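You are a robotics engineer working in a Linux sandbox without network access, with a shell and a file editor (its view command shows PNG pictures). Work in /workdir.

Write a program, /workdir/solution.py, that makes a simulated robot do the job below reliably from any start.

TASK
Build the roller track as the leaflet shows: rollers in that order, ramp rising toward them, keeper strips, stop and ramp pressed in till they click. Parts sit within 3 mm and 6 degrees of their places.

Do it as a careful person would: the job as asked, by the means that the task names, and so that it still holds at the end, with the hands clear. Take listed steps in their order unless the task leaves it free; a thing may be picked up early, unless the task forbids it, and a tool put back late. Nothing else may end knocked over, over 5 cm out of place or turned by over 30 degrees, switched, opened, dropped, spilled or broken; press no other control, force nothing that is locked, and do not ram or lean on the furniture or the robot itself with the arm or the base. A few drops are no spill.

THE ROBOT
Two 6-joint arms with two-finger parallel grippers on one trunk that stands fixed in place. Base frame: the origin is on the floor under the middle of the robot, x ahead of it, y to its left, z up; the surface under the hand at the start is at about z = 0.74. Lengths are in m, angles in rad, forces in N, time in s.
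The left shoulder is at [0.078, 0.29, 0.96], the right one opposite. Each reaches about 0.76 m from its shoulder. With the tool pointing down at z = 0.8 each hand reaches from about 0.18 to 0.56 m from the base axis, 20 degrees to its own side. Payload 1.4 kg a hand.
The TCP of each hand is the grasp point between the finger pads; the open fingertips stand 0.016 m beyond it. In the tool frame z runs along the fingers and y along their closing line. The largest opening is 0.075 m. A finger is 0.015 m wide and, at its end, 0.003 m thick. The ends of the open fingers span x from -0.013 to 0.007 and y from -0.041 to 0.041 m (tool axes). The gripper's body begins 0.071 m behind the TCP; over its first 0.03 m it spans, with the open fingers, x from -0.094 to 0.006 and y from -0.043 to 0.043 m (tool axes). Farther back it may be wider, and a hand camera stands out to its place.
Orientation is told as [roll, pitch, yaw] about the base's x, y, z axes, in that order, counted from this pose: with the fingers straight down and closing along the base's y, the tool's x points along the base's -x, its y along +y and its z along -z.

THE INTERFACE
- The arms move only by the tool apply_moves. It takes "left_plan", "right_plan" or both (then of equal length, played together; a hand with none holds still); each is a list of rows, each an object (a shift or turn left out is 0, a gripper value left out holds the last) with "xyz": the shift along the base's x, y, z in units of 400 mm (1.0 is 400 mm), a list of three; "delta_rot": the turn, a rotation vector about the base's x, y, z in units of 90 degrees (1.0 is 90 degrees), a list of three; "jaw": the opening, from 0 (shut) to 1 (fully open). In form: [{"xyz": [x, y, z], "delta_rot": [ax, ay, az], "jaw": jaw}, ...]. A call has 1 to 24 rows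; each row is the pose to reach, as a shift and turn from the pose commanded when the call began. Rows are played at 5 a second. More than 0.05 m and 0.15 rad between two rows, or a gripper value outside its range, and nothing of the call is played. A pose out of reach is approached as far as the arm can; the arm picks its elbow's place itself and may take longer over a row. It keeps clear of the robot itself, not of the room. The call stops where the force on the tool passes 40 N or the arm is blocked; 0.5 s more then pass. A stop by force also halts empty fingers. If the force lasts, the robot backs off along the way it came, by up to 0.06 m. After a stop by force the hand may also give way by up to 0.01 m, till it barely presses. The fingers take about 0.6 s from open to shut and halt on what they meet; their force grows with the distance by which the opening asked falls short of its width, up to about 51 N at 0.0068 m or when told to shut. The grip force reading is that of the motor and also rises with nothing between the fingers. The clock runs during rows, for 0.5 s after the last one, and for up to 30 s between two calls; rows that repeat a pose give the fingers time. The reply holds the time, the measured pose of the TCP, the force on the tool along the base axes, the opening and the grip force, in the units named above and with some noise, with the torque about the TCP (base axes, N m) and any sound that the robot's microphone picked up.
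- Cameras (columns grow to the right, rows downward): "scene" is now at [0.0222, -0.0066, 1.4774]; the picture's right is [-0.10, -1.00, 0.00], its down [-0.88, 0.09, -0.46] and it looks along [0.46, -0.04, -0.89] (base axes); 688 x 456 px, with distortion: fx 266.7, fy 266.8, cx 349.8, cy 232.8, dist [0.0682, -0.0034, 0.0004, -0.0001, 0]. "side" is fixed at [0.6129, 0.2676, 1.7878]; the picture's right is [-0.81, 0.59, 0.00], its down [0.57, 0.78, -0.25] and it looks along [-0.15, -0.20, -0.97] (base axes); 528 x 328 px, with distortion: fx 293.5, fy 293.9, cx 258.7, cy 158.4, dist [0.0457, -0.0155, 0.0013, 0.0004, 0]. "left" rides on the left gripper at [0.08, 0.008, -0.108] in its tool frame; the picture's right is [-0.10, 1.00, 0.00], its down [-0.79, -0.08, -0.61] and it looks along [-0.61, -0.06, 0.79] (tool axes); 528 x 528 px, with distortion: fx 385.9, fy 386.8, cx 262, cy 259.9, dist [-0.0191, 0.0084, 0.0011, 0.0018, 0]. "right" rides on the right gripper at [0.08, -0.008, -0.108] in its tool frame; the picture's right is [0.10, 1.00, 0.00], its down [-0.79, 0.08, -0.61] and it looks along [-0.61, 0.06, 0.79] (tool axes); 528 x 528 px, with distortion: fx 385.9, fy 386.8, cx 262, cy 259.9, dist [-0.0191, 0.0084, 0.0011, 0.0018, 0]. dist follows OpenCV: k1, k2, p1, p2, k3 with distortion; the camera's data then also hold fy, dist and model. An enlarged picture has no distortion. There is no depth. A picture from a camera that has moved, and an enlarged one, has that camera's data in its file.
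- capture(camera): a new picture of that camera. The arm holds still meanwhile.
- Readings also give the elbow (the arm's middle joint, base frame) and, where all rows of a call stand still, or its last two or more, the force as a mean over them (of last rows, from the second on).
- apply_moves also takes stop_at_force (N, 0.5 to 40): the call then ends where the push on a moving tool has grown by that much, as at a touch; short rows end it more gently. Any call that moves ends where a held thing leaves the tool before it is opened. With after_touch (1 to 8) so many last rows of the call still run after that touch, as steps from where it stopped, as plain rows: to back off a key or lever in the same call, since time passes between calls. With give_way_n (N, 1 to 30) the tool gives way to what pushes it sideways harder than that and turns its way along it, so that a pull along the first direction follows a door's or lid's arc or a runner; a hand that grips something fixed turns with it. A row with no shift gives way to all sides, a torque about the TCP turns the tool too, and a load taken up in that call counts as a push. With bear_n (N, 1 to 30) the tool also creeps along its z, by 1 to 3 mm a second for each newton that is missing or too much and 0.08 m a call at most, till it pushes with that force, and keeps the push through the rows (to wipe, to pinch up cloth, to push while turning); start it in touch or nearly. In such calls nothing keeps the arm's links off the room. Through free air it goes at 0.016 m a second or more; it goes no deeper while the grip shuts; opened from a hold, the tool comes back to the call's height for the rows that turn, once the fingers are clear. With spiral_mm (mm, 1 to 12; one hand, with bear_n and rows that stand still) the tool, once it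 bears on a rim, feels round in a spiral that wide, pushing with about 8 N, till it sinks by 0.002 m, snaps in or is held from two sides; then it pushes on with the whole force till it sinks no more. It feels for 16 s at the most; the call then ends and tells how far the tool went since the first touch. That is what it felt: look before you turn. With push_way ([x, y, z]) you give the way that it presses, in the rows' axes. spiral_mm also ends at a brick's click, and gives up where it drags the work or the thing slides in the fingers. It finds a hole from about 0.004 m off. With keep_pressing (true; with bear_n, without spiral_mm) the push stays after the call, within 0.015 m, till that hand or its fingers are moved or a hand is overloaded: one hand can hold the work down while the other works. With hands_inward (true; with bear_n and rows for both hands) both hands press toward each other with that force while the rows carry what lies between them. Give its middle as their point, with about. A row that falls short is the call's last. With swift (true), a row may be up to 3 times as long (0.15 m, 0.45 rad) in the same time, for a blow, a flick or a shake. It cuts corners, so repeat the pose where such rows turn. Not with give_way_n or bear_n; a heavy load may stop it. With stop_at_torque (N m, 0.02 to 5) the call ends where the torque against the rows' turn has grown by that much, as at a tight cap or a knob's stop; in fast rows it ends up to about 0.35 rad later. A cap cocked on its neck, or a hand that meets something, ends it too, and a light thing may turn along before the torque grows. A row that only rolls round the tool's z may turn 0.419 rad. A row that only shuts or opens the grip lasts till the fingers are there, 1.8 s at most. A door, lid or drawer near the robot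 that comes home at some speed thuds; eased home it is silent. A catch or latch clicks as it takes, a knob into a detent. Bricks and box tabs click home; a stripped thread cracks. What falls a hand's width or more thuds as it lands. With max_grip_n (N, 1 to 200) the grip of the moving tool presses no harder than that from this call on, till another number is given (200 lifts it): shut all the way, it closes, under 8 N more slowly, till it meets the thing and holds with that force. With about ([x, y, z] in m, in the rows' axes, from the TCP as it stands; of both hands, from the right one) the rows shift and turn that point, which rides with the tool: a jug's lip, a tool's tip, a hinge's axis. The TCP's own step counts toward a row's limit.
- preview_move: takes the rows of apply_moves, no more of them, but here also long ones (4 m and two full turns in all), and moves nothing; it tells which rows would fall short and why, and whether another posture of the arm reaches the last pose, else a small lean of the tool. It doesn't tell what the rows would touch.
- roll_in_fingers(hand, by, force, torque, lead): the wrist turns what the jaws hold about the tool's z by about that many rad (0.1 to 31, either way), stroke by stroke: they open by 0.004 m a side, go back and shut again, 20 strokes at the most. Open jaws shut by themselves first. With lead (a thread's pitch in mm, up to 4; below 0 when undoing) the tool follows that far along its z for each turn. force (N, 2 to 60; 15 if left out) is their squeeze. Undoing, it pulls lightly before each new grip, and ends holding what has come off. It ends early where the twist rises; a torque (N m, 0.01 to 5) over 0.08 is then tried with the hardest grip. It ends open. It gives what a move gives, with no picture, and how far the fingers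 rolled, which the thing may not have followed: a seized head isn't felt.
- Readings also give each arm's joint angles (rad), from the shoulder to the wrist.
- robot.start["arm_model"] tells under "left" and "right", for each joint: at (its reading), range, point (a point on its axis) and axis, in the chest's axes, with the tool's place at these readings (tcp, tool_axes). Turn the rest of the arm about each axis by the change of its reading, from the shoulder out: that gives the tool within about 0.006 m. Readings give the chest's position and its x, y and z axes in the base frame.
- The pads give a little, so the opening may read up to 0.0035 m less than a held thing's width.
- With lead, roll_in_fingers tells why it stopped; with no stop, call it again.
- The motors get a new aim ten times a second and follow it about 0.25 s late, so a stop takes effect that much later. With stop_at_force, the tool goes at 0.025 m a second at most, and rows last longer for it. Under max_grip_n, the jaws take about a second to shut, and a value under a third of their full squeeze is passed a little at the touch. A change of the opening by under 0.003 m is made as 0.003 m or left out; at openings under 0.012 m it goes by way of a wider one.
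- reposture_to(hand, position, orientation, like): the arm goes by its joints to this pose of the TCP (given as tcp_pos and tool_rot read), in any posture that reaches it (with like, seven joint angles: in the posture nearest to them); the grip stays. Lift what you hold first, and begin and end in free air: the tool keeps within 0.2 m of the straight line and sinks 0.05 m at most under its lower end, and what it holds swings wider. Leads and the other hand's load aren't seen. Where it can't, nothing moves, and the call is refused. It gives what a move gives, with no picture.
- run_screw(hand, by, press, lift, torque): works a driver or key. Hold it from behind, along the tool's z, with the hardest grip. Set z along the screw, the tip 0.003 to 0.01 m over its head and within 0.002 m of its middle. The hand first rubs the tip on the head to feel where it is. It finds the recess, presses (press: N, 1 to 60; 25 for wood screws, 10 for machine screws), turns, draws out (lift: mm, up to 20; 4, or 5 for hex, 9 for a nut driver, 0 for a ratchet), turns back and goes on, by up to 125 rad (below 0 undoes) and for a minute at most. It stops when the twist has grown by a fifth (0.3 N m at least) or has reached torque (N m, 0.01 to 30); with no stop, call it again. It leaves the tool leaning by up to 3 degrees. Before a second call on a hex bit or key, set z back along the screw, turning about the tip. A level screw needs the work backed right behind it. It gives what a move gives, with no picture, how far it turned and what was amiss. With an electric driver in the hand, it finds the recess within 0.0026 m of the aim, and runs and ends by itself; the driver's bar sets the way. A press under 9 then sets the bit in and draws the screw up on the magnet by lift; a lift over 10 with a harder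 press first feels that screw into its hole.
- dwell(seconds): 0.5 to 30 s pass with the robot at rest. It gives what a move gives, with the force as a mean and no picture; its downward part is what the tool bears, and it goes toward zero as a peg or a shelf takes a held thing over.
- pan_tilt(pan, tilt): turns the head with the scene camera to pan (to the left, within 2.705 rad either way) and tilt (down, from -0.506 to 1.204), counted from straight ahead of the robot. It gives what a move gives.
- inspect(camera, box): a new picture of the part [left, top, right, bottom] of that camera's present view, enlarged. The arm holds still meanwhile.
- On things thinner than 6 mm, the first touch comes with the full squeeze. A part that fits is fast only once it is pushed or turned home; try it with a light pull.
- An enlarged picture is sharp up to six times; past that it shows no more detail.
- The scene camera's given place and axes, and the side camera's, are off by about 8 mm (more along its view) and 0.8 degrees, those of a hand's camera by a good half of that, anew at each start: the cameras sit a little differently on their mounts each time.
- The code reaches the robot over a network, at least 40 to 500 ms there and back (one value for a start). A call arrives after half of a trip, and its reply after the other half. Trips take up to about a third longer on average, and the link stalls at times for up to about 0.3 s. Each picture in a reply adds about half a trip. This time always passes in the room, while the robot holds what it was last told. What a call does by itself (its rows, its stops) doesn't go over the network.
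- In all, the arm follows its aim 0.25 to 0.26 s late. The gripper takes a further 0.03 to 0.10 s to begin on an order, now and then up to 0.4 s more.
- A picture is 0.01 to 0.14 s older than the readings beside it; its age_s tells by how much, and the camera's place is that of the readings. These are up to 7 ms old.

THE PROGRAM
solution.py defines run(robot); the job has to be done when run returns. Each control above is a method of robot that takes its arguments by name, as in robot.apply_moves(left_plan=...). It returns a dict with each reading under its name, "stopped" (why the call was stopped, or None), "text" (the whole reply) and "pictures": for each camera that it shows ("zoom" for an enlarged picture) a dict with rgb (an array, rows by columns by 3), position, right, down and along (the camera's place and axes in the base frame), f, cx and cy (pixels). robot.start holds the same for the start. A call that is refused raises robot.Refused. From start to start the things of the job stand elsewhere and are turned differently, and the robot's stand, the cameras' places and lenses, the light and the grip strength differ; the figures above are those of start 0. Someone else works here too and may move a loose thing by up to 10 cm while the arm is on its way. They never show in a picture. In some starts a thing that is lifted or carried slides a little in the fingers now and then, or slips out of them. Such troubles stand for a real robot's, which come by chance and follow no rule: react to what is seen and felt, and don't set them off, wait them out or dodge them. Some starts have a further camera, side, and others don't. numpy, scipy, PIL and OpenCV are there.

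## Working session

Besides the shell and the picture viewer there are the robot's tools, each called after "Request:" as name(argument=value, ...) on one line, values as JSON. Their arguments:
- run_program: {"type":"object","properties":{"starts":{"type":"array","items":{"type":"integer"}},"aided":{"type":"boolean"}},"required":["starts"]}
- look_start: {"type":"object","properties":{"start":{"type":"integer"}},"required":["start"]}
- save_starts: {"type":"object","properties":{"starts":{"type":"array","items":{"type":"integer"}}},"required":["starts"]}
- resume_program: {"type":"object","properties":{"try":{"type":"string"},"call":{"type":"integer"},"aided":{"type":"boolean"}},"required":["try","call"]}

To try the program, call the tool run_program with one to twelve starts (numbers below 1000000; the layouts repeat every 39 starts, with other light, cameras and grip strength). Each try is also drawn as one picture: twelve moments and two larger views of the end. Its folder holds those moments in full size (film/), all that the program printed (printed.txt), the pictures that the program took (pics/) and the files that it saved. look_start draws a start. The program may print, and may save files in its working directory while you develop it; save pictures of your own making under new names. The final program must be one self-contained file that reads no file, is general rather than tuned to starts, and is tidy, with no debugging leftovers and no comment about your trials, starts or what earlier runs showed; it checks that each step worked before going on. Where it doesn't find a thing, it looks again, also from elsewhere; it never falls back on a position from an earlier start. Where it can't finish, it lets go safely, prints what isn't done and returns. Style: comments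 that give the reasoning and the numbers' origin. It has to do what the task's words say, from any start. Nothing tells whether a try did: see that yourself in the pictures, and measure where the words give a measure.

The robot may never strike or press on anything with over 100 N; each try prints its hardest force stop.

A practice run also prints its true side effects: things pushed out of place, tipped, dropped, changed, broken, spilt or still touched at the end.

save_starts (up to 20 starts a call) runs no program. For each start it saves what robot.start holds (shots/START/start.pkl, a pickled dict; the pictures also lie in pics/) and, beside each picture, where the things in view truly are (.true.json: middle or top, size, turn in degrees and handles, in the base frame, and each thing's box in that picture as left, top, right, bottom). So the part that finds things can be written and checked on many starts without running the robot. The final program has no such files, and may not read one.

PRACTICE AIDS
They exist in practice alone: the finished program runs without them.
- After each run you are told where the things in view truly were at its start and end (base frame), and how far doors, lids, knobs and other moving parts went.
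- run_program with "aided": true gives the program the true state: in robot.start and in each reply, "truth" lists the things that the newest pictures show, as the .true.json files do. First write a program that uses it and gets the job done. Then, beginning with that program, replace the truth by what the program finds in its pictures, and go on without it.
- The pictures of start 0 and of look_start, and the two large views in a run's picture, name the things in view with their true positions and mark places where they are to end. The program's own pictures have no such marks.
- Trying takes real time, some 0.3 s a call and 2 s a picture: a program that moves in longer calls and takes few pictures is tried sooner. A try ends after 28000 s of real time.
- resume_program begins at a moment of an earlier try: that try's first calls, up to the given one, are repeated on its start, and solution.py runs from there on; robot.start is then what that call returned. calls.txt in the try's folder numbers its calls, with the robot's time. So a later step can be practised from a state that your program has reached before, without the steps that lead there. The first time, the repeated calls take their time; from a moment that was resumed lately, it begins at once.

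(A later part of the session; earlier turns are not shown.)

```bash
cd /workdir; cat src/80_work.py
```

```text
# ---------------------------------------------------------------- taking, passing and putting parts

def clear_of(terrain, T, points):
    """The tool's pose straight above T in which these points of it are clear of everything."""
    return moved(T, UP * max(0.0, terrain.shortfall(apply(T, points))))


class Handler:
    def __init__(self, bench):
        self.bench, self.arms = bench, bench.arms
        self.trying = None  # the arm at work, and the pose that it is to take

    def close_on(self, arm, part, grasps, i):
        arm.fingers(0.0)
        note(" gap %.1f of %.1f force %.0f" % (arm.gap * 1e3, grasps.width[i] * 1e3, arm.read("finger_force")))
        # The pads give by up to 3.5 mm.
        if not grasps.width[i] - 0.005 < arm.gap < grasps.span[i] + 0.003:
            raise Trouble(f"the fingers missed the {part.kind.name}")
        # The pads turn and centre the part; in their plane it stays where they found it.
        off = (inv(arm.T) @ part.T @ grasps.at[i])[:3, 3] * [1, 0, 1]
        arm.held, arm.width = part, grasps.width[i]
        arm.grip = arm.meant = shift(*off) @ inv(grasps.held[i])

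    def check_hold(self, arm):
        sight = Sight(self.bench, arm)
        if arm.gap < arm.width - 0.005 or not sight.held():
            raise Trouble(f"the {arm.held.kind.name} slipped")
        return sight

    def find(self, sight, part):
        """Sets a lying part's pose right. A low camera may have something in its way, so it also looks from higher up."""
        if not sight.loose(part):
            sight.arm.settle(moved(sight.tool, 0.055 * UP), tries=1)
            if not Sight(self.bench, sight.arm).loose(part):
                raise Trouble(f"the {part.kind.name} is not where it was")

    def look_over(self, plan, trust):
        """Brings a hand over the part and finds its exact pose; gives that arm and the best grasp.
        With trust, a part that is found in its seat needs neither."""
        bench, part = self.bench, plan.part
        for _ in range(3):
            (cost, arm, i), g = plan.first_step(), plan.grasps
            if arm is None and part.lies_at(bench.channel.T @ plan.seat):
                return None, None
            if arm is None:
                raise Trouble(f"no way to take the {part.kind.name}")
            T = part.T @ g.at[i]
            self.trying = arm, T
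            note("pick", part.kind.name, arm.hand, "cost %.1f" % cost, np.round(part.middle, 3), describe(g, i))
            bench.park(bench.other(arm))
            hover = moved(clear_of(bench.terrain(), T, hand_points(FULL_GAP)), 0.012 * UP)
            # Wide open fingers hide least of the part, but near the robot's body there is no room for them.
            gap = FULL_GAP if arm.leeway(hover) > 0.1 else min(g.span[i] + SPARE, FULL_GAP)
            arm.travel(moved(hover, RUN_UP * UP), bench.terrain(), jaw=gap)
            arm.settle(hover, tries=1)
            sight = Sight(bench, arm)
            if trust and norm(apply(bench.channel.T @ plan.seat, part.kind.middle) - part.middle) < 0.02:
                if sight.channel(plan.seat) is not None and sight.sits(part, plan.seat):
                    return None, None
            self.find(sight, part)
            far, turn = apart(T, part.T @ g.at[i])
            if far < 0.007 and turn < 8 * DEG:
                return arm, i
        raise Trouble(f"the pictures of the {part.kind.name} disagree")

    def pick(self, arm, part, g, i):
        # Where there is room the fingers open wider, since one that comes down on a part's edge tips it.
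        T, spans, rest = part.T @ g.at[i], g.span[i] + np.arange(0, 0.013, 0.004), self.bench.terrain(part)
        costs = np.maximum.accumulate(hand_costs(arm, rest, np.array([T] * len(spans)), spans))
        gap = min(spans[np.argmin(costs - 100 * spans)] + SPARE, FULL_GAP)
        if g is GRASPS[ROLLER]:  # the fingertips must shut over the walls on which it rests
            T = moved(T, np.clip(rest.shortfall(apply(T, finger_points(g.width[i]))) - MM, 0, 0.003) * UP)
        start = clear_of(self.bench.terrain(), T, hand_points(gap))
        arm.fingers(gap)
        # A lying strip's edges are 4 and 5 mm high; only a touch gets the fingertips surely that low.
        lower = 0.008 * (part.kind is KEEPER and abs(part.T[2, 2]) < 0.5)
        aim = moved(T, -lower * UP)
        for _ in range(3):
            arm.settle(start)
            arm.glide(start, aim)
            if lower or (arm.T - T)[2, 3] > -0.0022:
                break
            note(" deep", np.round((arm.T - T)[:3, 3] * 1e3, 1))
            aim = moved(aim, 0.8 * (T - arm.T)[:3, 3])  # a joint that turns back on the way may overshoot
        note(" down", np.round((arm.T - T)[:3, 3] * 1e3, 1), arm.read("ft_force"), "open %.0f" % (gap * 1e3))
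        if (arm.T - T)[2, 3] > max(0.0055, lower):
            raise Trouble(f"the fingers met something beside the {part.kind.name}")
        self.close_on(arm, part, g, i)
        arm.nudge(0.05 * UP, 6)
        self.check_hold(arm)

    def drag(self, plan):
        """Pulls a part that no hand can take, with the shut fingertips pressed on it."""
        bench, part, (arm, T, pull, end) = self.bench, plan.part, plan.way
        self.trying = arm, T
        note("drag", part.kind.name, arm.hand, np.round(T[:3, 3], 3), np.round(T[:3, 2], 2), np.round(pull, 3))
        bench.park(bench.other(arm))
        above = moved(clear_of(bench.terrain(), T, hand_points(0)), 0.005 * UP)
        arm.travel(moved(above, RUN_UP * UP), bench.terrain(), jaw=0.0)
        arm.settle(above, tries=2)
        was = part.T
        self.find(Sight(bench, arm), part)
        T = moved(T, apply(part.T @ inv(was), T[:3, 3]) - T[:3, 3])
        pressed = moved(T, -0.014 * UP)  # that presses with about 4 N
        arm.glide(above, pressed)
        # The hand trails its aim by 7 to 20 mm, so the aim goes on until the readings show the whole pull.
        start, aim, more = arm.T, pressed, norm(pull) + 0.007
        for _ in range(3):
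            aim, before = moved(aim, more * unit(pull)), aim
            arm.glide(before, aim, 0.004)
            more = min(norm(pull) + 0.002 - (arm.T - start)[:3, 3] @ unit(pull), 0.012)
            note("   pulled", np.round((arm.T - start)[:3, 3] * 1e3), arm.read("ft_force"))
            if more < 0.004:
                break
        arm.glide(aim, moved(T, pull + 0.04 * UP))
        part.T, part.trail = end, part.trail + [was]
        bench.review()

    def hand_over(self, giver, T, grasps, i):
        bench, part, taker = self.bench, giver.held, self.bench.other(giver)
        note("to", taker.hand, describe(grasps, i))
        bench.park(taker)
        self.trying = giver, T @ inv(giver.grip)
        giver.travel(T @ inv(giver.grip), bench.terrain())
        giver.settle(T @ inv(giver.grip), tries=1)
        self.check_hold(giver)
        at, gap = part.T @ grasps.at[i], min(grasps.width[i] + 3 * SPARE, FULL_GAP)
        back = -at[:3, 2]
        self.trying = taker, at
        taker.retreat = back, gap
        taker.travel(moved(at, STAND_OFF * back), bench.terrain_with(giver), jaw=gap)
        taker.settle(moved(at, 0.04 * back), back=back, tries=1)
        self.check_hold(giver)
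        if not Sight(bench, taker).offered(part):
            raise Trouble(f"the {part.kind.name} doesn't show to the other hand")
        at = part.T @ grasps.at[i]
        start = moved(at, 0.022 * back)
        taker.settle(start, back=back)
        taker.glide(start, at)
        note(" in", np.round((taker.T - at)[:3, 3] * 1e3, 1))
        self.close_on(taker, part, grasps, i)
        taker.retreat, giver.retreat = None, (-giver.T[:3, 2], min(giver.width + 2 * SPARE, FULL_GAP))
        self.withdraw(giver)
        self.check_hold(taker)
        return taker

    def withdraw(self, arm):
        """Takes a hand away from the other one. If the robot finds them too near, it cuts the calls short
        until a row leads far enough out."""
        (back, gap), arm.held, arm.retreat = arm.retreat, None, None
        arm.fingers(gap, may_stop=True)
        arm.nudge(0.038 * back, 1 if arm.adrift else 3, may_stop=True)
        arm.nudge(0.062 * back, 2, may_stop=True)
        self.bench.park(arm)

    def line_up(self, arm, goal, seat):
        """Holds the part just above its goal and gives that goal as a picture shows it, with the part."""
        for _ in range(3):
            T = goal @ inv(arm.grip)
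            self.trying = arm, T
            points = np.vstack([hand_points(arm.gap), apply(arm.grip, arm.held.kind.skin)])
            above = clear_of(self.bench.terrain(), T, points)
            if apart(arm.T, above)[0] > 0.05:
                arm.travel(moved(above, RUN_UP * UP), self.bench.terrain())
            arm.settle(above, tries=2)
            sight = self.check_hold(arm)
            if seat is not None:
                goal = sight.channel(seat)
                if goal is None:
                    raise Trouble("the channel is not where it was")
            far, turn = apart(T, goal @ inv(arm.grip))
            if far < 0.003 and turn < 2 * DEG:
                break
        return goal, (above - T)[2, 3]

    def let_go(self, arm, spare=SPARE):
        part = arm.held
        part.T = arm.T @ arm.grip
        arm.fingers(arm.width + spare)
        arm.held = None
        arm.nudge(0.04 * UP, 6)

    def sink(self, arm, T, rim, deep, lift, rubs=()):
        """Lowers the part toward T in short stages, and tells whether it got deep enough. The fits leave 0.4 mm
        a side, and the hand lands that far off by chance; so a part that comes down on a rim is rubbed round on it."""
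        level, rubs = rim - 0.006, list(rubs)
        arm.approach(moved(T, level * UP), run=lift + 0.012 - level)
        if norm((arm.T - T)[:2, 3]) > 0.0025:  # the approach went astray
            rubs, level = [], -1.0
        while True:
            high = (arm.T - T)[2, 3]
            note("   sink %.0f" % (level * 1e3), np.round((arm.T - T)[:3, 3] * 1e3, 1), arm.read("ft_force"))
            if high < 0.0025 or -0.01 < level <= 0 and high < deep:
                return True
            # Friction alone leaves the hand up to 4 mm short of its aim.
            if high - level < 0.007 and level > -0.005:
                level, was = max(level - 0.007, -0.005), level
                arm.glide(moved(T, was * UP), moved(T, level * UP), 0.004)
            elif rubs:
                level, radius = max(high - 0.007, -0.005), rubs.pop(0)
                turns = np.linspace(0, 1, 19)
                arm.trace([moved(T, rot_z(3 * np.pi * t) @ [radius * min(1, 6 * t, 6 - 6 * t), 0, level]) for t in turns])
                note("   rub %.1f" % (radius * 1e3))
            else:
                arm.learn(moved(T, high * UP))
                arm.glide(moved(T, (high - 0.007) * UP), moved(T, lift * UP))
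                return False

    def slot_in(self, arm, channel, seat, skew, roll):
        """A strip fits between its groove's end blocks more closely than a picture can place it. So it goes in
        slanting, inner end first: down along the wall's outside, then on against the middle block, then level.
        At first its upper end is swung out by `skew` degrees, so that it is the lower one that finds the wall.
        Its web is swung inward under its head by `roll` degrees.
        Gives 0 if it went in, 1 if it landed outside of the groove, and -1 if on the wall."""
        along, out = np.sign(seat[:2, 3])
        held = pose(rot_x(-out * roll * DEG), HEAD) @ shift(*-HEAD) @ pose(seat[:3, :3]) @ inv(arm.grip)

        def at(back, beside, high, slant=5, skew=0):
            """The tool's pose with the strip that far off its seat (mm, degrees). While it slants,
            it also leans out a little, so that it meets the wall with its lower edge."""
            R = rot_z(along * out * skew * DEG) @ rot_y(-along * slant * DEG) @ rot_x(-out * 0.4 * slant * DEG)
            off = np.array([along * back, out * (beside + 100 * skew * DEG), high]) * MM
            return channel @ pose(R, seat[:3, 3] + off) @ held

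        def off_by(T):
            return (arm.T - T)[:3, 3] @ channel[:3, :3] * [along, out, 1] / MM

        # The lower end passes the wall's top 4 mm outside of it, and lies against it before it meets the lip.
        top, leaning, low = [at(10, beside, high, 5, skew) for beside, high in ((8.5, 51), (-2.5, 20), (-2.5, 11))]
        arm.settle(top, 0.002, apply(arm.grip, arm.held.shape.hull), unit((top - leaning)[:3, 3]), 3)
        arm.glide(top, leaning)
        note("   wall", np.round(off_by(leaning), 1), arm.read("ft_force"))
        if off_by(leaning)[2] > 5 or norm(off_by(leaning)) > 15:
            note("   low", np.round(off_by(low), 1), arm.read("ft_force"))
            arm.glide(arm.T, top)
            return -1
        arm.glide(leaning, low, 0.003)
        note("   low", np.round(off_by(low), 1), arm.read("ft_force"))
        if off_by(low)[2] > 5 or abs(off_by(low)[1]) > 7:  # on the lip, or outside of it
            arm.glide(arm.T, top)
            return 1
        for back in range(5, -16, -4):
            low, was = at(back, -1, 11), low
            arm.glide(was, low, 0.002)
            note("   slide", back, np.round(off_by(low), 1), arm.read("ft_force"))
            # The block shows as a lag, which friction alone can bring to 7 mm for a moment.
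            if off_by(low)[0] > (4.5 if back < 0 else 9):
                break
        end = back + off_by(low)[0]
        down = at(end - 3, -1, -1, 0)
        arm.glide(low, down, 0.003)
        note("   level", np.round(off_by(down), 1), arm.read("ft_force"))
        arm.glide(down, at(end, 0, 2, 0))
        return 0

    def insert(self, arm, seat):
        part, fit = arm.held, FITS[arm.held.shape]
        aim, roll = moved(seat, fit.drop * UP), 0
        # The camera tells least how a long part points and rolls, and how far off a small one is. So these are varied.
        for attempt, (skew, nearer) in enumerate(((1, 0), (1.6, 1.7), (0.3, -1.7), (1, 3.2), (2.2, -3.2), (-1, 0))):
            goal, lift = self.line_up(arm, self.bench.channel.T @ aim, aim)
            if part.kind is KEEPER:
                missed = self.slot_in(arm, goal @ inv(aim), seat, skew, roll)
                roll = np.clip(roll + 4 * missed, -12, 12)
            else:
                T = goal @ inv(arm.grip)
                T = moved(T, nearer * MM * unit(np.cross(UP, T[:3, 1])))
                missed = not self.sink(arm, T, fit.rim - fit.drop, fit.deep - fit.drop, lift, (0.0015, 0.003))
            if not missed:
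                break
        else:
            raise Trouble(f"the {part.kind.name} doesn't go in")
        note("inserted", attempt)
        self.let_go(arm, SPARE * 0.6)
        part.T = self.bench.channel.T @ (shift(*seat[:3, 3]) if part.kind.round else seat)
        arm.fingers(max(arm.gap, 0.04))
        sight = Sight(self.bench, arm)
        sight.channel(seat)
        if not sight.sits(part, seat):
            sight.loose(part)
            raise Trouble(f"the {part.kind.name} is not in its seat")

    def set_down(self, arm, goal):
        goal, lift = self.line_up(arm, goal, None)
        self.sink(arm, goal @ inv(arm.grip), 0.006, 0.0, lift)
        self.let_go(arm)

    def put_away(self, arm):
        """Sets what the hand holds on the mat, however it is held."""
        terrain = self.bench.terrain()
        points = np.vstack([hand_points(arm.gap)[::4], apply(arm.grip, arm.held.kind.skin[::5])])
        # The hand tilts as far as it must to lay a roller or a strip nearly flat.
        length = arm.grip[:3, :3] @ (Y * arm.held.kind.round + X * (arm.held.kind is KEEPER))
        out = min((0, 20, -20, 40, -40), key=lambda out: max(abs(tool_turn(0, out)[2] @ length), 0.2))
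        tools = np.array([pose(R, (x, y, TABLE - (points @ R[2]).min())) for yaw in range(0, 360, 45)
                          for R in [tool_turn(yaw, out)] for x in np.arange(0.24, 0.58, 0.03) for y in np.arange(-0.6, 0.6, 0.03)])
        P = carried(tools, points)
        blocked = (terrain.room(P) < len(MARGINS)) | ~self.bench.mat[cell(P)] & (P[..., 2] < TABLE + 0.04)
        costs = reach_costs(arm, tools, arm.gap + SPARE) + blocked.sum(1) + 10 * np.abs(tools[:, 0, 3] - 0.35)
        T = tools[costs.argmin()]
        note("put away", arm.held.kind.name, np.round(T[:3, 3], 3), "%.1f" % costs.min())
        arm.travel(moved(T, 0.04 * UP), terrain)
        arm.approach(moved(T, 0.015 * UP))
        arm.glide(moved(T, 0.015 * UP), T, 0.004, may_stop=True)
        self.let_go(arm)

    def press(self, part, along, limit):
        """Presses on a part, `along` off its middle, with the shut fingertips till it snaps or the force
        reads the limit. Tells whether it snapped, and how far above its seat the first touch came."""
        bench, terrain, top = self.bench, self.bench.terrain(part), np.array([along, 0, FITS[part.shape].top])
        spot = apply(part.T, top)
        tools = [fingertips_on(arm, spot, (0, 8, 16, 24, -12, -24)) for arm in self.arms]
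        costs = np.array([goal_costs(arm, terrain, T, np.zeros(len(T))) for arm, T in zip(self.arms, tools)])
        k, i = np.unravel_index(costs.argmin(), costs.shape)
        arm, T = self.trying = self.arms[k], tools[k][i]
        note("press", part.kind.name, arm.hand, "%.1f" % costs.min(), np.round(T[:3, 2], 2))
        bench.park(bench.other(arm))
        arm.travel(moved(T, (0.016 + RUN_UP) * UP), bench.terrain(), jaw=0.0)
        arm.settle(moved(T, 0.016 * UP), tries=1)
        seat = Sight(bench, arm).channel(part.seat)
        if seat is None:
            raise Trouble("the channel is not where it was")
        T = moved(T, apply(seat, top) - spot)
        above = moved(T, 0.016 * UP)
        arm.settle(above)
        snaps = bench.link.snaps
        arm.glide(above, moved(T, -0.007 * UP), 0.004)
        q, touch = arm.q, arm.T
        high = (touch - T)[2, 3]
        note("   touch", np.round((touch - T)[:3, 3] * 1e3, 1), arm.read("ft_force"))
        # The strips lie near the channel's edge, so the push leans 6 degrees toward its middle, lest it tip.
        way = bench.channel.T[:3, :3] @ unit([0, -0.1 * np.sign(part.seat[1, 3]), -1])
        push, force = 4.0, 0.0
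        while -0.005 < high < 0.008 and bench.link.snaps == snaps and force < limit and push < 50 and not arm.adrift:
            push, was = push + np.clip((limit + 1 - force) / 2, 1.5, 7), push
            arm.bear(q, np.outer(np.linspace(was, push, 3)[1:], way))
            force = norm(arm.read("ft_force"))
            note("   press %.0f" % push, np.round((arm.T - T)[:3, 3] * 1e3, 1), arm.read("ft_force"))
        # The arm eases off slowly: the channel is light, and a hand that springs back drags it along.
        if not arm.adrift:
            arm.bear(q, np.outer(np.linspace(push, 0, 6)[1:], way))
        arm.glide(touch, moved(above, 0.02 * UP))
        return bench.link.snaps > snaps, high

    def move(self, plan, trust):
        """Takes a part a stage toward its seat, and tells whether it is there."""
        bench, part = self.bench, plan.part
        arm = next((arm for arm in self.arms if arm.held is part), None)
        if arm is None:
            arm, i = self.look_over(plan, trust)
            if arm is None:
                return True
            self.pick(arm, part, plan.grasps, i)
        for _ in range(4):
            what, T, i = plan.next_stop(arm)
            if what is None:
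                break
            if what == "air":
                arm = self.hand_over(arm, T, plan.grasps, i)
                continue
            if what == "goal" or part.kind.round:
                self.insert(arm, moved(inv(bench.channel.T) @ T, -FITS[part.shape].drop * UP))
            else:
                self.set_down(arm, T)
            return what == "goal"
        self.put_away(arm)
        raise Trouble(f"no way on for the {part.kind.name}")

    def get_clear(self):
        """After a trouble: the hands go up and away, and keep only what they still surely hold."""
        if self.trying:
            self.trying[0].shunned.append(self.trying[1])
        for arm in sorted(self.arms, key=lambda arm: arm.retreat is None):
            if arm.held and arm.gap < arm.width - 0.005:
                arm.held = None
            if arm.retreat is not None:
                self.withdraw(arm)
            elif arm.T[2, 3] < TABLE + 0.1:
                if not arm.held:
                    arm.fingers(arm.gap + SPARE, may_stop=True)
                arm.nudge(0.05 * UP, 6, may_stop=True)
```

```bash
cd /workdir; cat src/55_arm.py src/90_job.py
```

```text
# ---------------------------------------------------------------- an arm

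# The hand cameras as the pictures' data place them on the tool.
MOUNTS = {"left": pose(rot([-0.4963, -0.5476, 1.6021]), [0.08, 0.0077, -0.107]),
          "right": pose(rot([-0.5335, -0.4839, 1.4159]), [0.08, -0.0079, -0.1075])}
# What may be off between readings and truth, as standard deviations: the shoulder's place and
# turn, the joints' zeros, their give under load (rad per N m, about GIVE), the camera's mount.
GIVE = np.array([0, 0.001, 0.002, 0.01, 0.015, 0.005])
ARM_DOUBT = np.r_[np.array([12, 8, 6]) * MM, np.array([0.8, 1.2, 0.8]) * DEG, np.array([0.7, 1.3, 1.3, 3.5, 2, 2.5]) * DEG,
                  0.5 * GIVE + 0.0007, np.array([2.3, 2.3, 5.4]) * MM, [0.45 * DEG] * 3]
LAG = np.array([0.005, 0.012, 0.010, 0.007, 0.007, 0.007])  # rad by which friction holds each joint back
STIFFNESS = np.array([78, 76, 72, 13, 10, 10])  # N m for each rad between aim and reading, from the force readings
RUN_UP = 0.025  # a fine move ends by sinking this far
ROUND_TIP = np.array([[0.02, 0, TIP], [-0.02, 0, TIP], [0, 0.02, TIP], [0, -0.02, TIP]])


class Trouble(Exception):
    """A step didn't go as planned."""


class Link:
    """The robot, and its newest readings."""

    def __init__(self, robot):
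        self.robot, self.last = robot, robot.start
        self.snaps = self.pops = 0  # how many parts were heard going home, and coming out again

    def call(self, control, **arguments):
        try:
            self.last = getattr(self.robot, control)(**arguments)
        except self.robot.Refused as refusal:
            raise Trouble(refusal) from refusal
        heard = " ".join(line for line in self.last["text"].splitlines() if "heard" in line)
        self.snaps += heard.count("snap") + heard.count("click")
        self.pops += heard.count("pop")
        return self.last

    def picture(self, camera):
        return Picture(self.robot.capture(camera=camera)["pictures"][camera])

    def enlarged(self, camera, part):
        return Picture(self.robot.inspect(camera=camera, box=[int(b) for b in part])["pictures"]["zoom"])


class Arm:
    """Poses named T are true ones, in the frame of the survey; q and aim are as the robot counts them."""

    def __init__(self, link, hand):
        self.link, self.hand = link, hand
        self.aim = self.reading
        self.fault = np.zeros(len(ARM_DOUBT))
        self.doubt = np.diag(ARM_DOUBT ** 2)
        self.lag, self.side, self.runs = LAG.copy(), np.ones(6), 0  # of the approaches at the present place
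        self.retreat = None  # while the hand is at the other one: its way out, and the fingers' opening for that
        self.shunned = []  # poses at which something went wrong
        self.adrift = False  # a stop has reset the aim, to a pose that is only roughly known
        self.shoulder = shift(0.06, 0.3 * SIDE[hand], 0.96)
        self.held = self.width = None  # the part in the fingers, and its width there
        self.grip = self.meant = None  # its pose in the tool's frame: as last seen, and as it was meant

    def read(self, name):
        return np.array(self.link.last[f"{self.hand}_{name}"], float)

    @property
    def reading(self):
        roll, pitch, yaw = self.read("tool_rot")
        return pose(rot_z(yaw) @ rot_y(pitch) @ rot_x(roll) @ DOWN, self.read("tcp_pos"))

    @property
    def q(self):
        return joint_angles(self.hand, self.reading)[0]

    @property
    def gap(self):
        return float(self.read("finger_gap"))

    @property
    def base(self):
        return self.shoulder @ motion(self.fault[:6]) @ inv(self.shoulder)

    @property
    def mount(self):
        return MOUNTS[self.hand] @ motion(self.fault[18:])

    @property
    def T(self):
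        return self.tool_at(self.q)

    def bend(self, q):
        """By how much the links' angles differ from the motors'."""
        return self.fault[6:12] + (GIVE + self.fault[12:18]) * gravity_torques(self.hand, q)

    def tool_at(self, q):
        return self.base @ chain(self.hand, q + self.bend(q))[0]

    def angles_for(self, T):
        links = joint_angles(self.hand, inv(self.base) @ T)[0]
        return links - self.bend(links - self.bend(links))

    def leeway(self, T, gap=FULL_GAP):
        """How far (rad) the poses T (..., 4, 4) keep the arm from its joints' ends, from full stretch
        and from the robot's body; 0.1 m counts as 1 rad there."""
        shape, T = T.shape[:-2], T.reshape(-1, 4, 4)
        links, slack = joint_angles(self.hand, inv(self.base) @ T)
        q = links - self.bend(np.array([0, 1.0, 1.0, 0.9, 1.57, 0]))
        straight = np.minimum(q[:, 2], links[:, 2]) - np.arctan2(0.06, 0.245) - WORKING_BEND
        leeway = np.minimum(np.minimum(q - Q_LOW, Q_HIGH - q).min(1), np.where(straight > 0, straight, 4 * (slack - 0.008)))
        # The body must be clear of the hand where it truly is, and where the robot takes it to be.
        i = np.flatnonzero((T[:, 0, 3] < 0.4) & (leeway > -0.2))
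        if len(i):
            rooms = [body_room(self.hand, at, q[i], np.broadcast_to(gap, len(T))[i]) for at in (T[i], tool_poses(self.hand, q[i]))]
            leeway[i] = np.minimum(leeway[i], 10 * (np.minimum(rooms[0] + 0.004, rooms[1]) - 0.003))
        return leeway.reshape(shape)

    def camera_slopes(self, q):
        """The camera's pose, and its small motions (own frame) by each fault and by each joint."""
        T, P, A = chain(self.hand, q + self.bend(q))
        camera = T @ self.mount
        joints = adjoint(inv(camera)) @ np.vstack([np.cross(P, A).T, A.T])
        camera = self.base @ camera
        base = adjoint(inv(camera) @ self.base @ self.shoulder)
        return camera, np.hstack([base, joints, joints * gravity_torques(self.hand, q), np.eye(6)]), joints

    def look(self):
        """A picture of the hand's camera, placed by the arm's model."""
        pic = self.link.picture(self.hand)
        pic.at = self.T @ self.mount
        return pic

    def within_reach(self, T):
        """The pose near T that keeps each joint off its ends; a row out of reach would cut the call short."""
        return chain(self.hand, np.clip(joint_angles(self.hand, T)[0], Q_LOW + 0.02, Q_HIGH - 0.02))[0]

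    def play(self, aims, jaw=None, may_stop=False, **options):
        """Goes through the aims, with rows put in where two lie too far apart for one step."""
        aims, rows = [self.within_reach(T) for T in aims], []
        for a, b in zip([self.aim] + aims, aims):
            far, turn = apart(a, b)
            n = int(max(far / 0.04, turn / 0.13)) + 1
            rows += [self.within_reach(blend(a, b, (i + 1) / n)) for i in range(n)]
        while rows:
            now, rows = rows[:20], rows[20:]
            plan = [{"xyz": list((T - self.aim)[:3, 3] / 0.4),
                     "delta_rot": list(log_rot(T[:3, :3] @ self.aim[:3, :3].T) / (np.pi / 2))} for T in now]
            if jaw is not None:
                for row in plan:
                    row["jaw"] = float(np.clip(jaw / FULL_GAP, 0, 1))
            reply = self.link.call("apply_moves", **{self.hand + "_plan": plan}, **options)
            self.aim = now[-1]
            if reply["stopped"] or "out of reach" in reply["text"]:
                self.aim, self.adrift = self.reading, True
                if not may_stop:
                    raise Trouble(reply["stopped"] or "a pose is out of reach")
                break
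            if self.eased_off():
                note("   eased off")
                self.aim, self.adrift = self.reading, True
                break

    def eased_off(self):
        """An overloaded arm eases off without a word. Neither its pose nor its load then fits the aim."""
        T, points, axes = chain(self.hand, self.q)
        loads = np.cross(axes, T[:3, 3] - points) @ self.read("ft_force") + axes @ self.read("torque")
        unbent = chain(self.hand, self.q - loads / STIFFNESS)[0]
        return min(apart(self.aim, T)[0], apart(self.aim, unbent)[0]) > 0.025 + 0.3 * apart(T, unbent)[0]

    def regain_aim(self):
        """Rows count from the commanded pose, which a stop leaves unknown; this control sets it outright."""
        here = self.reading
        self.link.call("reposture_to", hand=self.hand, position=list(self.read("tcp_pos")),
                       orientation=list(self.read("tool_rot")), like=list(self.read("joint angles")))
        note(" regained", mmdeg(inv(here) @ self.reading))
        self.aim, self.adrift = here, False

    def aim_for(self, T, lead=0.0):
        return chain(self.hand, self.angles_for(T) + lead)[0]

    def fingers(self, gap, **options):
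        self.play([self.aim] * 2, gap, **options)

    def nudge(self, d, steps=1, **options):
        """A straight move from the present aim."""
        self.play([moved(self.aim, np.multiply(d, (i + 1) / steps)) for i in range(steps)], **options)

    def way_to(self, goal, bulge):
        """Poses from here to the goal: the wrist swings round the shoulder, and its joints turn evenly."""
        ends = [inv(self.base) @ T for T in (self.T, goal)]
        wrists = [apply(T, -WRIST_TO_TCP) - self.shoulder[:3, 3] for T in ends]
        a, b = [np.r_[norm(w[:2]), heading(w), w[2], joint_angles(self.hand, T)[0]] for w, T in zip(wrists, ends)]
        n = int(max((apart(*ends)[0] + 2 * bulge) / 0.025, np.abs(b - a).max() / 0.08)) + 1
        way = []
        for t in np.linspace(0, 1, n + 1):
            out, swing, high, *q = a + (b - a) * t
            R, more = chain(self.hand, q)[0][:3, :3], bulge * np.sin(np.pi * t) ** 0.6
            wrist = self.shoulder[:3, 3] + rot_z(swing) @ [out + more, 0, high + more / 2]
            way.append(self.base @ pose(R, wrist + R @ WRIST_TO_TCP))
        return way

    def travel(self, goal, terrain, clear=0.015, jaw=None):
        """Goes to the goal, no higher than keeps the hand and its load clear of everything."""
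        gap = self.gap if jaw is None else jaw
        points = hand_points(max(self.gap, gap))[::2]
        # Reach permitting, there is room for a moving hand to sag by 12 mm, and for its load to swing by 17 degrees.
        sag = np.full(len(points), 0.012)
        if self.held:
            load = apply(self.grip, self.held.kind.skin[::3])
            points, sag = np.vstack([points, load]), np.r_[sag, 0.012 + 0.3 * np.linalg.norm(load, axis=1)]
        ways, clear = [], clear + 0.01 * self.adrift
        for share, bulge in product((1, 0.5, 0), (0, 0.04, 0.08, 0.13)):
            way = self.way_to(goal, bulge)
            lifts = [terrain.shortfall(apply(T, points) - np.outer(share * sag, UP)) + clear for T in way]
            heights = np.array(way)[:, 2, 3] + np.maximum(lifts, 0)
            heights = np.max([np.pad(heights, 2, "edge")[k:k + len(way)] for k in range(5)], axis=0)
            heights = np.minimum(np.maximum.accumulate(heights), np.maximum.accumulate(heights[::-1])[::-1])
            way = [moved(T, (z - T[2, 3]) * UP) for T, z in zip(way, heights)]
            leeway = self.leeway(np.array(way[1:]), gap)
            cost = np.maximum(0.1 - leeway, 0).sum() + bulge + 1.5 * (1 - share) + 100 * (leeway.min() < -0.15)
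            ways.append((cost, way, share))
            if leeway.min() > 0.1:
                break
        cost, way, share = min(ways, key=lambda w: w[0])
        if share < 1: note("   low travel", share, "%.2f" % cost)
        if cost > 100:
            raise Trouble("no way within reach")
        # The arm cuts corners, so it rests a row at the top of the lift and before sinking.
        aims = [self.aim_for(T) for T in way[:1] + way + way[-1:] + [goal]]
        self.lag, self.runs = np.clip(0.5 * (self.lag + LAG), 0, 2 * LAG), 0
        self.play(aims[:2])
        self.play(aims[2:], jaw)

    def miss(self, T, points, back=UP):
        """How far the worst of these points of the tool is off; along `back` it matters less."""
        miss = apply(T, points) - apply(self.T, points)
        return float(np.linalg.norm(miss - 0.6 * np.outer(miss @ back, back), axis=1).max())

    def approach(self, T, back=UP, run=RUN_UP):
        """Friction and play leave each joint on the side it came from. So every joint comes from
        a set side, and the last stretch is straight, against `back`."""
        q, before = self.angles_for(T), self.angles_for(moved(T, run * back))
        side = np.where(q - before < -0.002, -1, 1)
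        self.side, self.runs = side, self.runs * (side == self.side).all()
        swing = before - self.side * np.maximum(4 * LAG - np.abs(q - before), 0)
        way = [before, swing, swing, (swing + before) / 2, before]
        way += [self.angles_for(moved(T, d * back)) for d in np.linspace(run, 0, int(run / 0.006) + 1)[1:]] + [q]
        self.play([chain(self.hand, a + self.side * self.lag)[0] for a in way])

    def learn(self, T):
        """Takes in what the last approach missed. The arm lands 0.4 mm off by chance, so the misses are averaged."""
        if self.adrift:
            self.aim, self.adrift = chain(self.hand, self.q + self.side * self.lag)[0], False
        else:
            self.runs += 1
            self.lag = self.lag + self.side * (self.angles_for(T) - self.q) / min(self.runs + 0.4, 4)

    def settle(self, T, within=0.001, points=ROUND_TIP, back=UP, tries=5):
        """Brings these points of the tool to where they lie with the tool at T."""
        for attempt in range(tries + self.adrift):
            self.approach(T, back)
            done = self.miss(T, points, back) < within * (1 + 0.15 * attempt) and not self.adrift
            self.learn(T)
            if done:
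                break
        note("  settle", self.hand, attempt, np.round((T - self.T)[:3, 3] * 1e3, 1), "%.2f" % (apart(T, self.T)[1] / DEG))
        if apart(T, self.T)[0] > 0.018:
            raise Trouble("the hand doesn't get to its place")

    def trace(self, way, **options):
        """Goes on from the first of these poses, which the arm has approached, through the others.
        A joint that turns back has to take up its friction from the other side."""
        q = np.array([self.angles_for(T) for T in way])
        leads = self.side * (self.lag - 1.6 * LAG * (self.side * np.diff(q, axis=0) < 0))
        aims = [chain(self.hand, a)[0] for a in q[1:] + leads]
        self.play(aims + aims[-1:], **options)

    def glide(self, start, end, step=0.006, **options):
        n = int(apart(start, end)[0] / step) + 1
        self.trace([blend(start, end, i / n) for i in range(n + 1)], **options)

    def bear(self, q, forces):
        """With the fingertips resting on something at the joint angles q, presses with these forces in turn.
        A plain lower aim would push sideways too, since the joints aren't equally soft."""
        T, points, axes = chain(self.hand, q)
        levers = np.cross(axes, apply(T, TIP * UP) - points)
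        torques = np.array(forces) @ levers.T
        angles = q + torques * (1 / STIFFNESS + GIVE) + np.clip(torques / STIFFNESS, -LAG, LAG)
        self.play([chain(self.hand, a)[0] for a in [*angles, angles[-1]]], may_stop=True)


# ---------------------------------------------------------------- the job

MOST_STAGES, MOST_TROUBLES = 80, 30  # a smooth job takes about 20 stages
SETBACKS = (Trouble, ValueError, IndexError, cv2.error)  # an odd picture may also upset a computation


class Job:
    def __init__(self, robot):
        self.bench = Bench(robot)
        self.handler = Handler(self.bench)
        self.doubted = []  # seats in which a part would not go home
        self.pops = 0  # those that have been seen to
        self.failures = {}  # by part

    def undone(self, places=PLACES):
        sitting = [self.bench.sitting(seat) for _, seat in places]
        return [place for place, part in zip(places, sitting) if not (part and (part.fast or part.kind.round))]

    def prepare(self):
        """The fixtures are the yardstick for the arms, so none may move while they are measured."""
        for _ in range(3):
            self.bench.survey()
            if self.bench.calibrate() and not self.bench.review():
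                return
        raise Trouble("the hands' cameras don't make out the bench")

    def choices(self, places):
        """Shares the parts out among the places; gives the pairs of part and seat in the order to try them."""
        bench, ranked = self.bench, []
        for kind in dict.fromkeys(kind for kind, _ in places):
            # A seated roller may have to move on, to free the only notch that another one can be brought to.
            parts = [p for p in bench.parts if p.kind is kind and (p.seat is None or kind.round)]
            seats = [seat for k, seat in places if k is kind and (kind.round or not bench.sitting(seat))]
            if not parts or not seats:
                continue
            costs = rough_costs(bench, kind, parts, seats)
            costs += 5 * (costs > 0) * np.array([[p.seat is not None] for p in parts])
            for i, j in zip(*linear_sum_assignment(costs)):
                part, seat, cost = parts[i], seats[j], costs[i, j]
                others = [p for p in bench.parts if p is not part and p in bench.things]
                if bench.sitting(seat) is part:
                    continue
                # Rollers that need a free notch on their way go first. Of the strips, the standing ones
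                # are in the way of the others, and so is one that lies on another.
                rank = -cost if kind.round else cost - 30 * part.T[2, 2] - 1000 * (part.middle[2] - TABLE)
                rank += 20 * self.failures.get(part, 0) - 500 * (cost == 0) - 1000 * (part not in bench.things)
                place = apply(bench.channel.T @ seat, kind.middle)
                ranked.append((rank + 200 * any(norm(p.middle - place) < 0.02 for p in others), part, seat))
        if not ranked:
            raise Trouble("a part is missing")
        return [choice[1:] for choice in sorted(ranked, key=lambda choice: choice[0])]

    def plan_for(self, choices):
        """A plan that brings one of the parts to its seat, or else one that makes a part easier to take."""
        bench = self.bench
        for part, seat in choices:
            plan = Plan(bench, part, seat)
            if part not in bench.things or plan.first_step()[1]:
                return plan
        for part, seat in choices:
            # What has been tried in vain counts against either way.
            detour = Detour(bench, part, seat)
            cost = detour.first_step()[0] + 5 * self.failures.get(part, 0)
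            if cost > 12:  # dragging takes that much at least
                dragging = Dragging(bench, part, seat)
                if dragging.way and dragging.cost + 3 * len(part.trail) < cost:
                    return dragging
            if cost < NEVER or part.lies_at(bench.channel.T @ seat):
                return detour
        raise Trouble(f"no hand reaches the {choices[0][0].kind.name}")

    def press_home(self, part):
        """One that doesn't snap is pressed harder and at other spots. If it lies low and still stays silent,
        it was home before, given that a snap is unaccounted for or that putting it in anew hasn't helped."""
        link, heights = self.bench.link, []
        for along, limit in zip((0, 0.052, -0.052) if part.kind is KEEPER else (0, 0), (33, 37, 37)):
            part.fast, high = self.handler.press(part, along, limit)
            heights.append(high)
            note("pressed", part.fast, "%.1f" % (high * 1e3), truth(part.kind.name.split()[-1], part.middle))
            if part.fast:
                return
        heard = link.snaps - link.pops > sum(other.fast for other in self.bench.seated)
        part.fast = np.abs(heights).max() < 0.004 and (heard or any(seat is part.seat for seat in self.doubted))
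        if not part.fast:
            self.doubted.append(part.seat)
            part.seat = None
            raise Trouble(f"the {part.kind.name} doesn't click")

    def stage(self, places):
        """One stage of work on these places."""
        bench = self.bench
        for arm in bench.arms:
            if arm.held and (self.failures.get(arm.held, 0) % 3 == 2 or all(arm.held.kind is not kind for kind, _ in places)):
                self.handler.put_away(arm)
                bench.review()
        for _, seat in self.undone(places):
            if bench.sitting(seat) and not any(arm.held for arm in bench.arms):
                return self.press_home(bench.sitting(seat))
        choices = self.choices(places)
        choices = [(part, seat) for part, seat in choices if part not in bench.things or bench.astray(part)] or choices
        plan = self.plan_for(choices)
        part, seat = plan.part, plan.seat
        part.seat, snaps = None, bench.link.snaps
        try:
            if isinstance(plan, Dragging):
                return self.handler.drag(plan)
            there = self.handler.move(plan, all(seat is not other for other in self.doubted))
        except Trouble:
            self.failures[part] = self.failures.get(part, 0) + 1
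            raise
        if there:
            part.seat, part.fast = seat, bench.link.snaps > snaps and not part.kind.round
            bench.move_channel(bench.channel.T)
            note("SEATED", part.kind.name, "t %.0f" % bench.link.last["time_s"], truth(part.kind.name.split()[-1], part.middle), truth("channel"))

    def work(self):
        troubles, upset = 0, False
        for _ in range(MOST_STAGES):
            try:
                if upset:
                    self.handler.get_clear()
                    self.bench.review()
                    upset = False
                if self.bench.link.pops > self.pops:  # the sound doesn't tell which part came out
                    self.pops = self.bench.link.pops
                    for part in self.bench.seated:
                        part.fast = False
                    self.bench.review()
                places = next((step for step in STEPS if self.undone(step)), None)
                if places is None:
                    return
                self.handler.trying = None
                self.stage(places)
                if not self.undone(places):  # a look at the whole before the next step
                    self.bench.review()
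                    checkpoint(self.bench, "step%d" % [s is places for s in STEPS].index(True))
            except SETBACKS as trouble:
                note("TROUBLE", trouble if isinstance(trouble, Trouble) else traceback.format_exc())
                troubles, upset = troubles + 1, True
                if troubles > MOST_TROUBLES:
                    raise

    def leave(self):
        """Hands empty and clear of the work."""
        with suppress(Trouble):
            if any(arm.held or arm.T[2, 3] < TABLE + 0.1 for arm in self.bench.arms):
                self.handler.get_clear()
        for arm in self.bench.arms:
            with suppress(Trouble):
                if arm.held:
                    self.handler.put_away(arm)
                self.bench.park(arm)


def run(robot):
    job = Job(robot)
    try:
        job.prepare()
        checkpoint(job.bench, "cal")
        job.work()
    except SETBACKS as trouble:
        print("Gave up:", trouble)
    finally:
        job.leave()
    undone = job.undone()
    print("Not done: " + ", ".join(kind.name for kind, _ in undone) if undone else "The roller track is built.")
```

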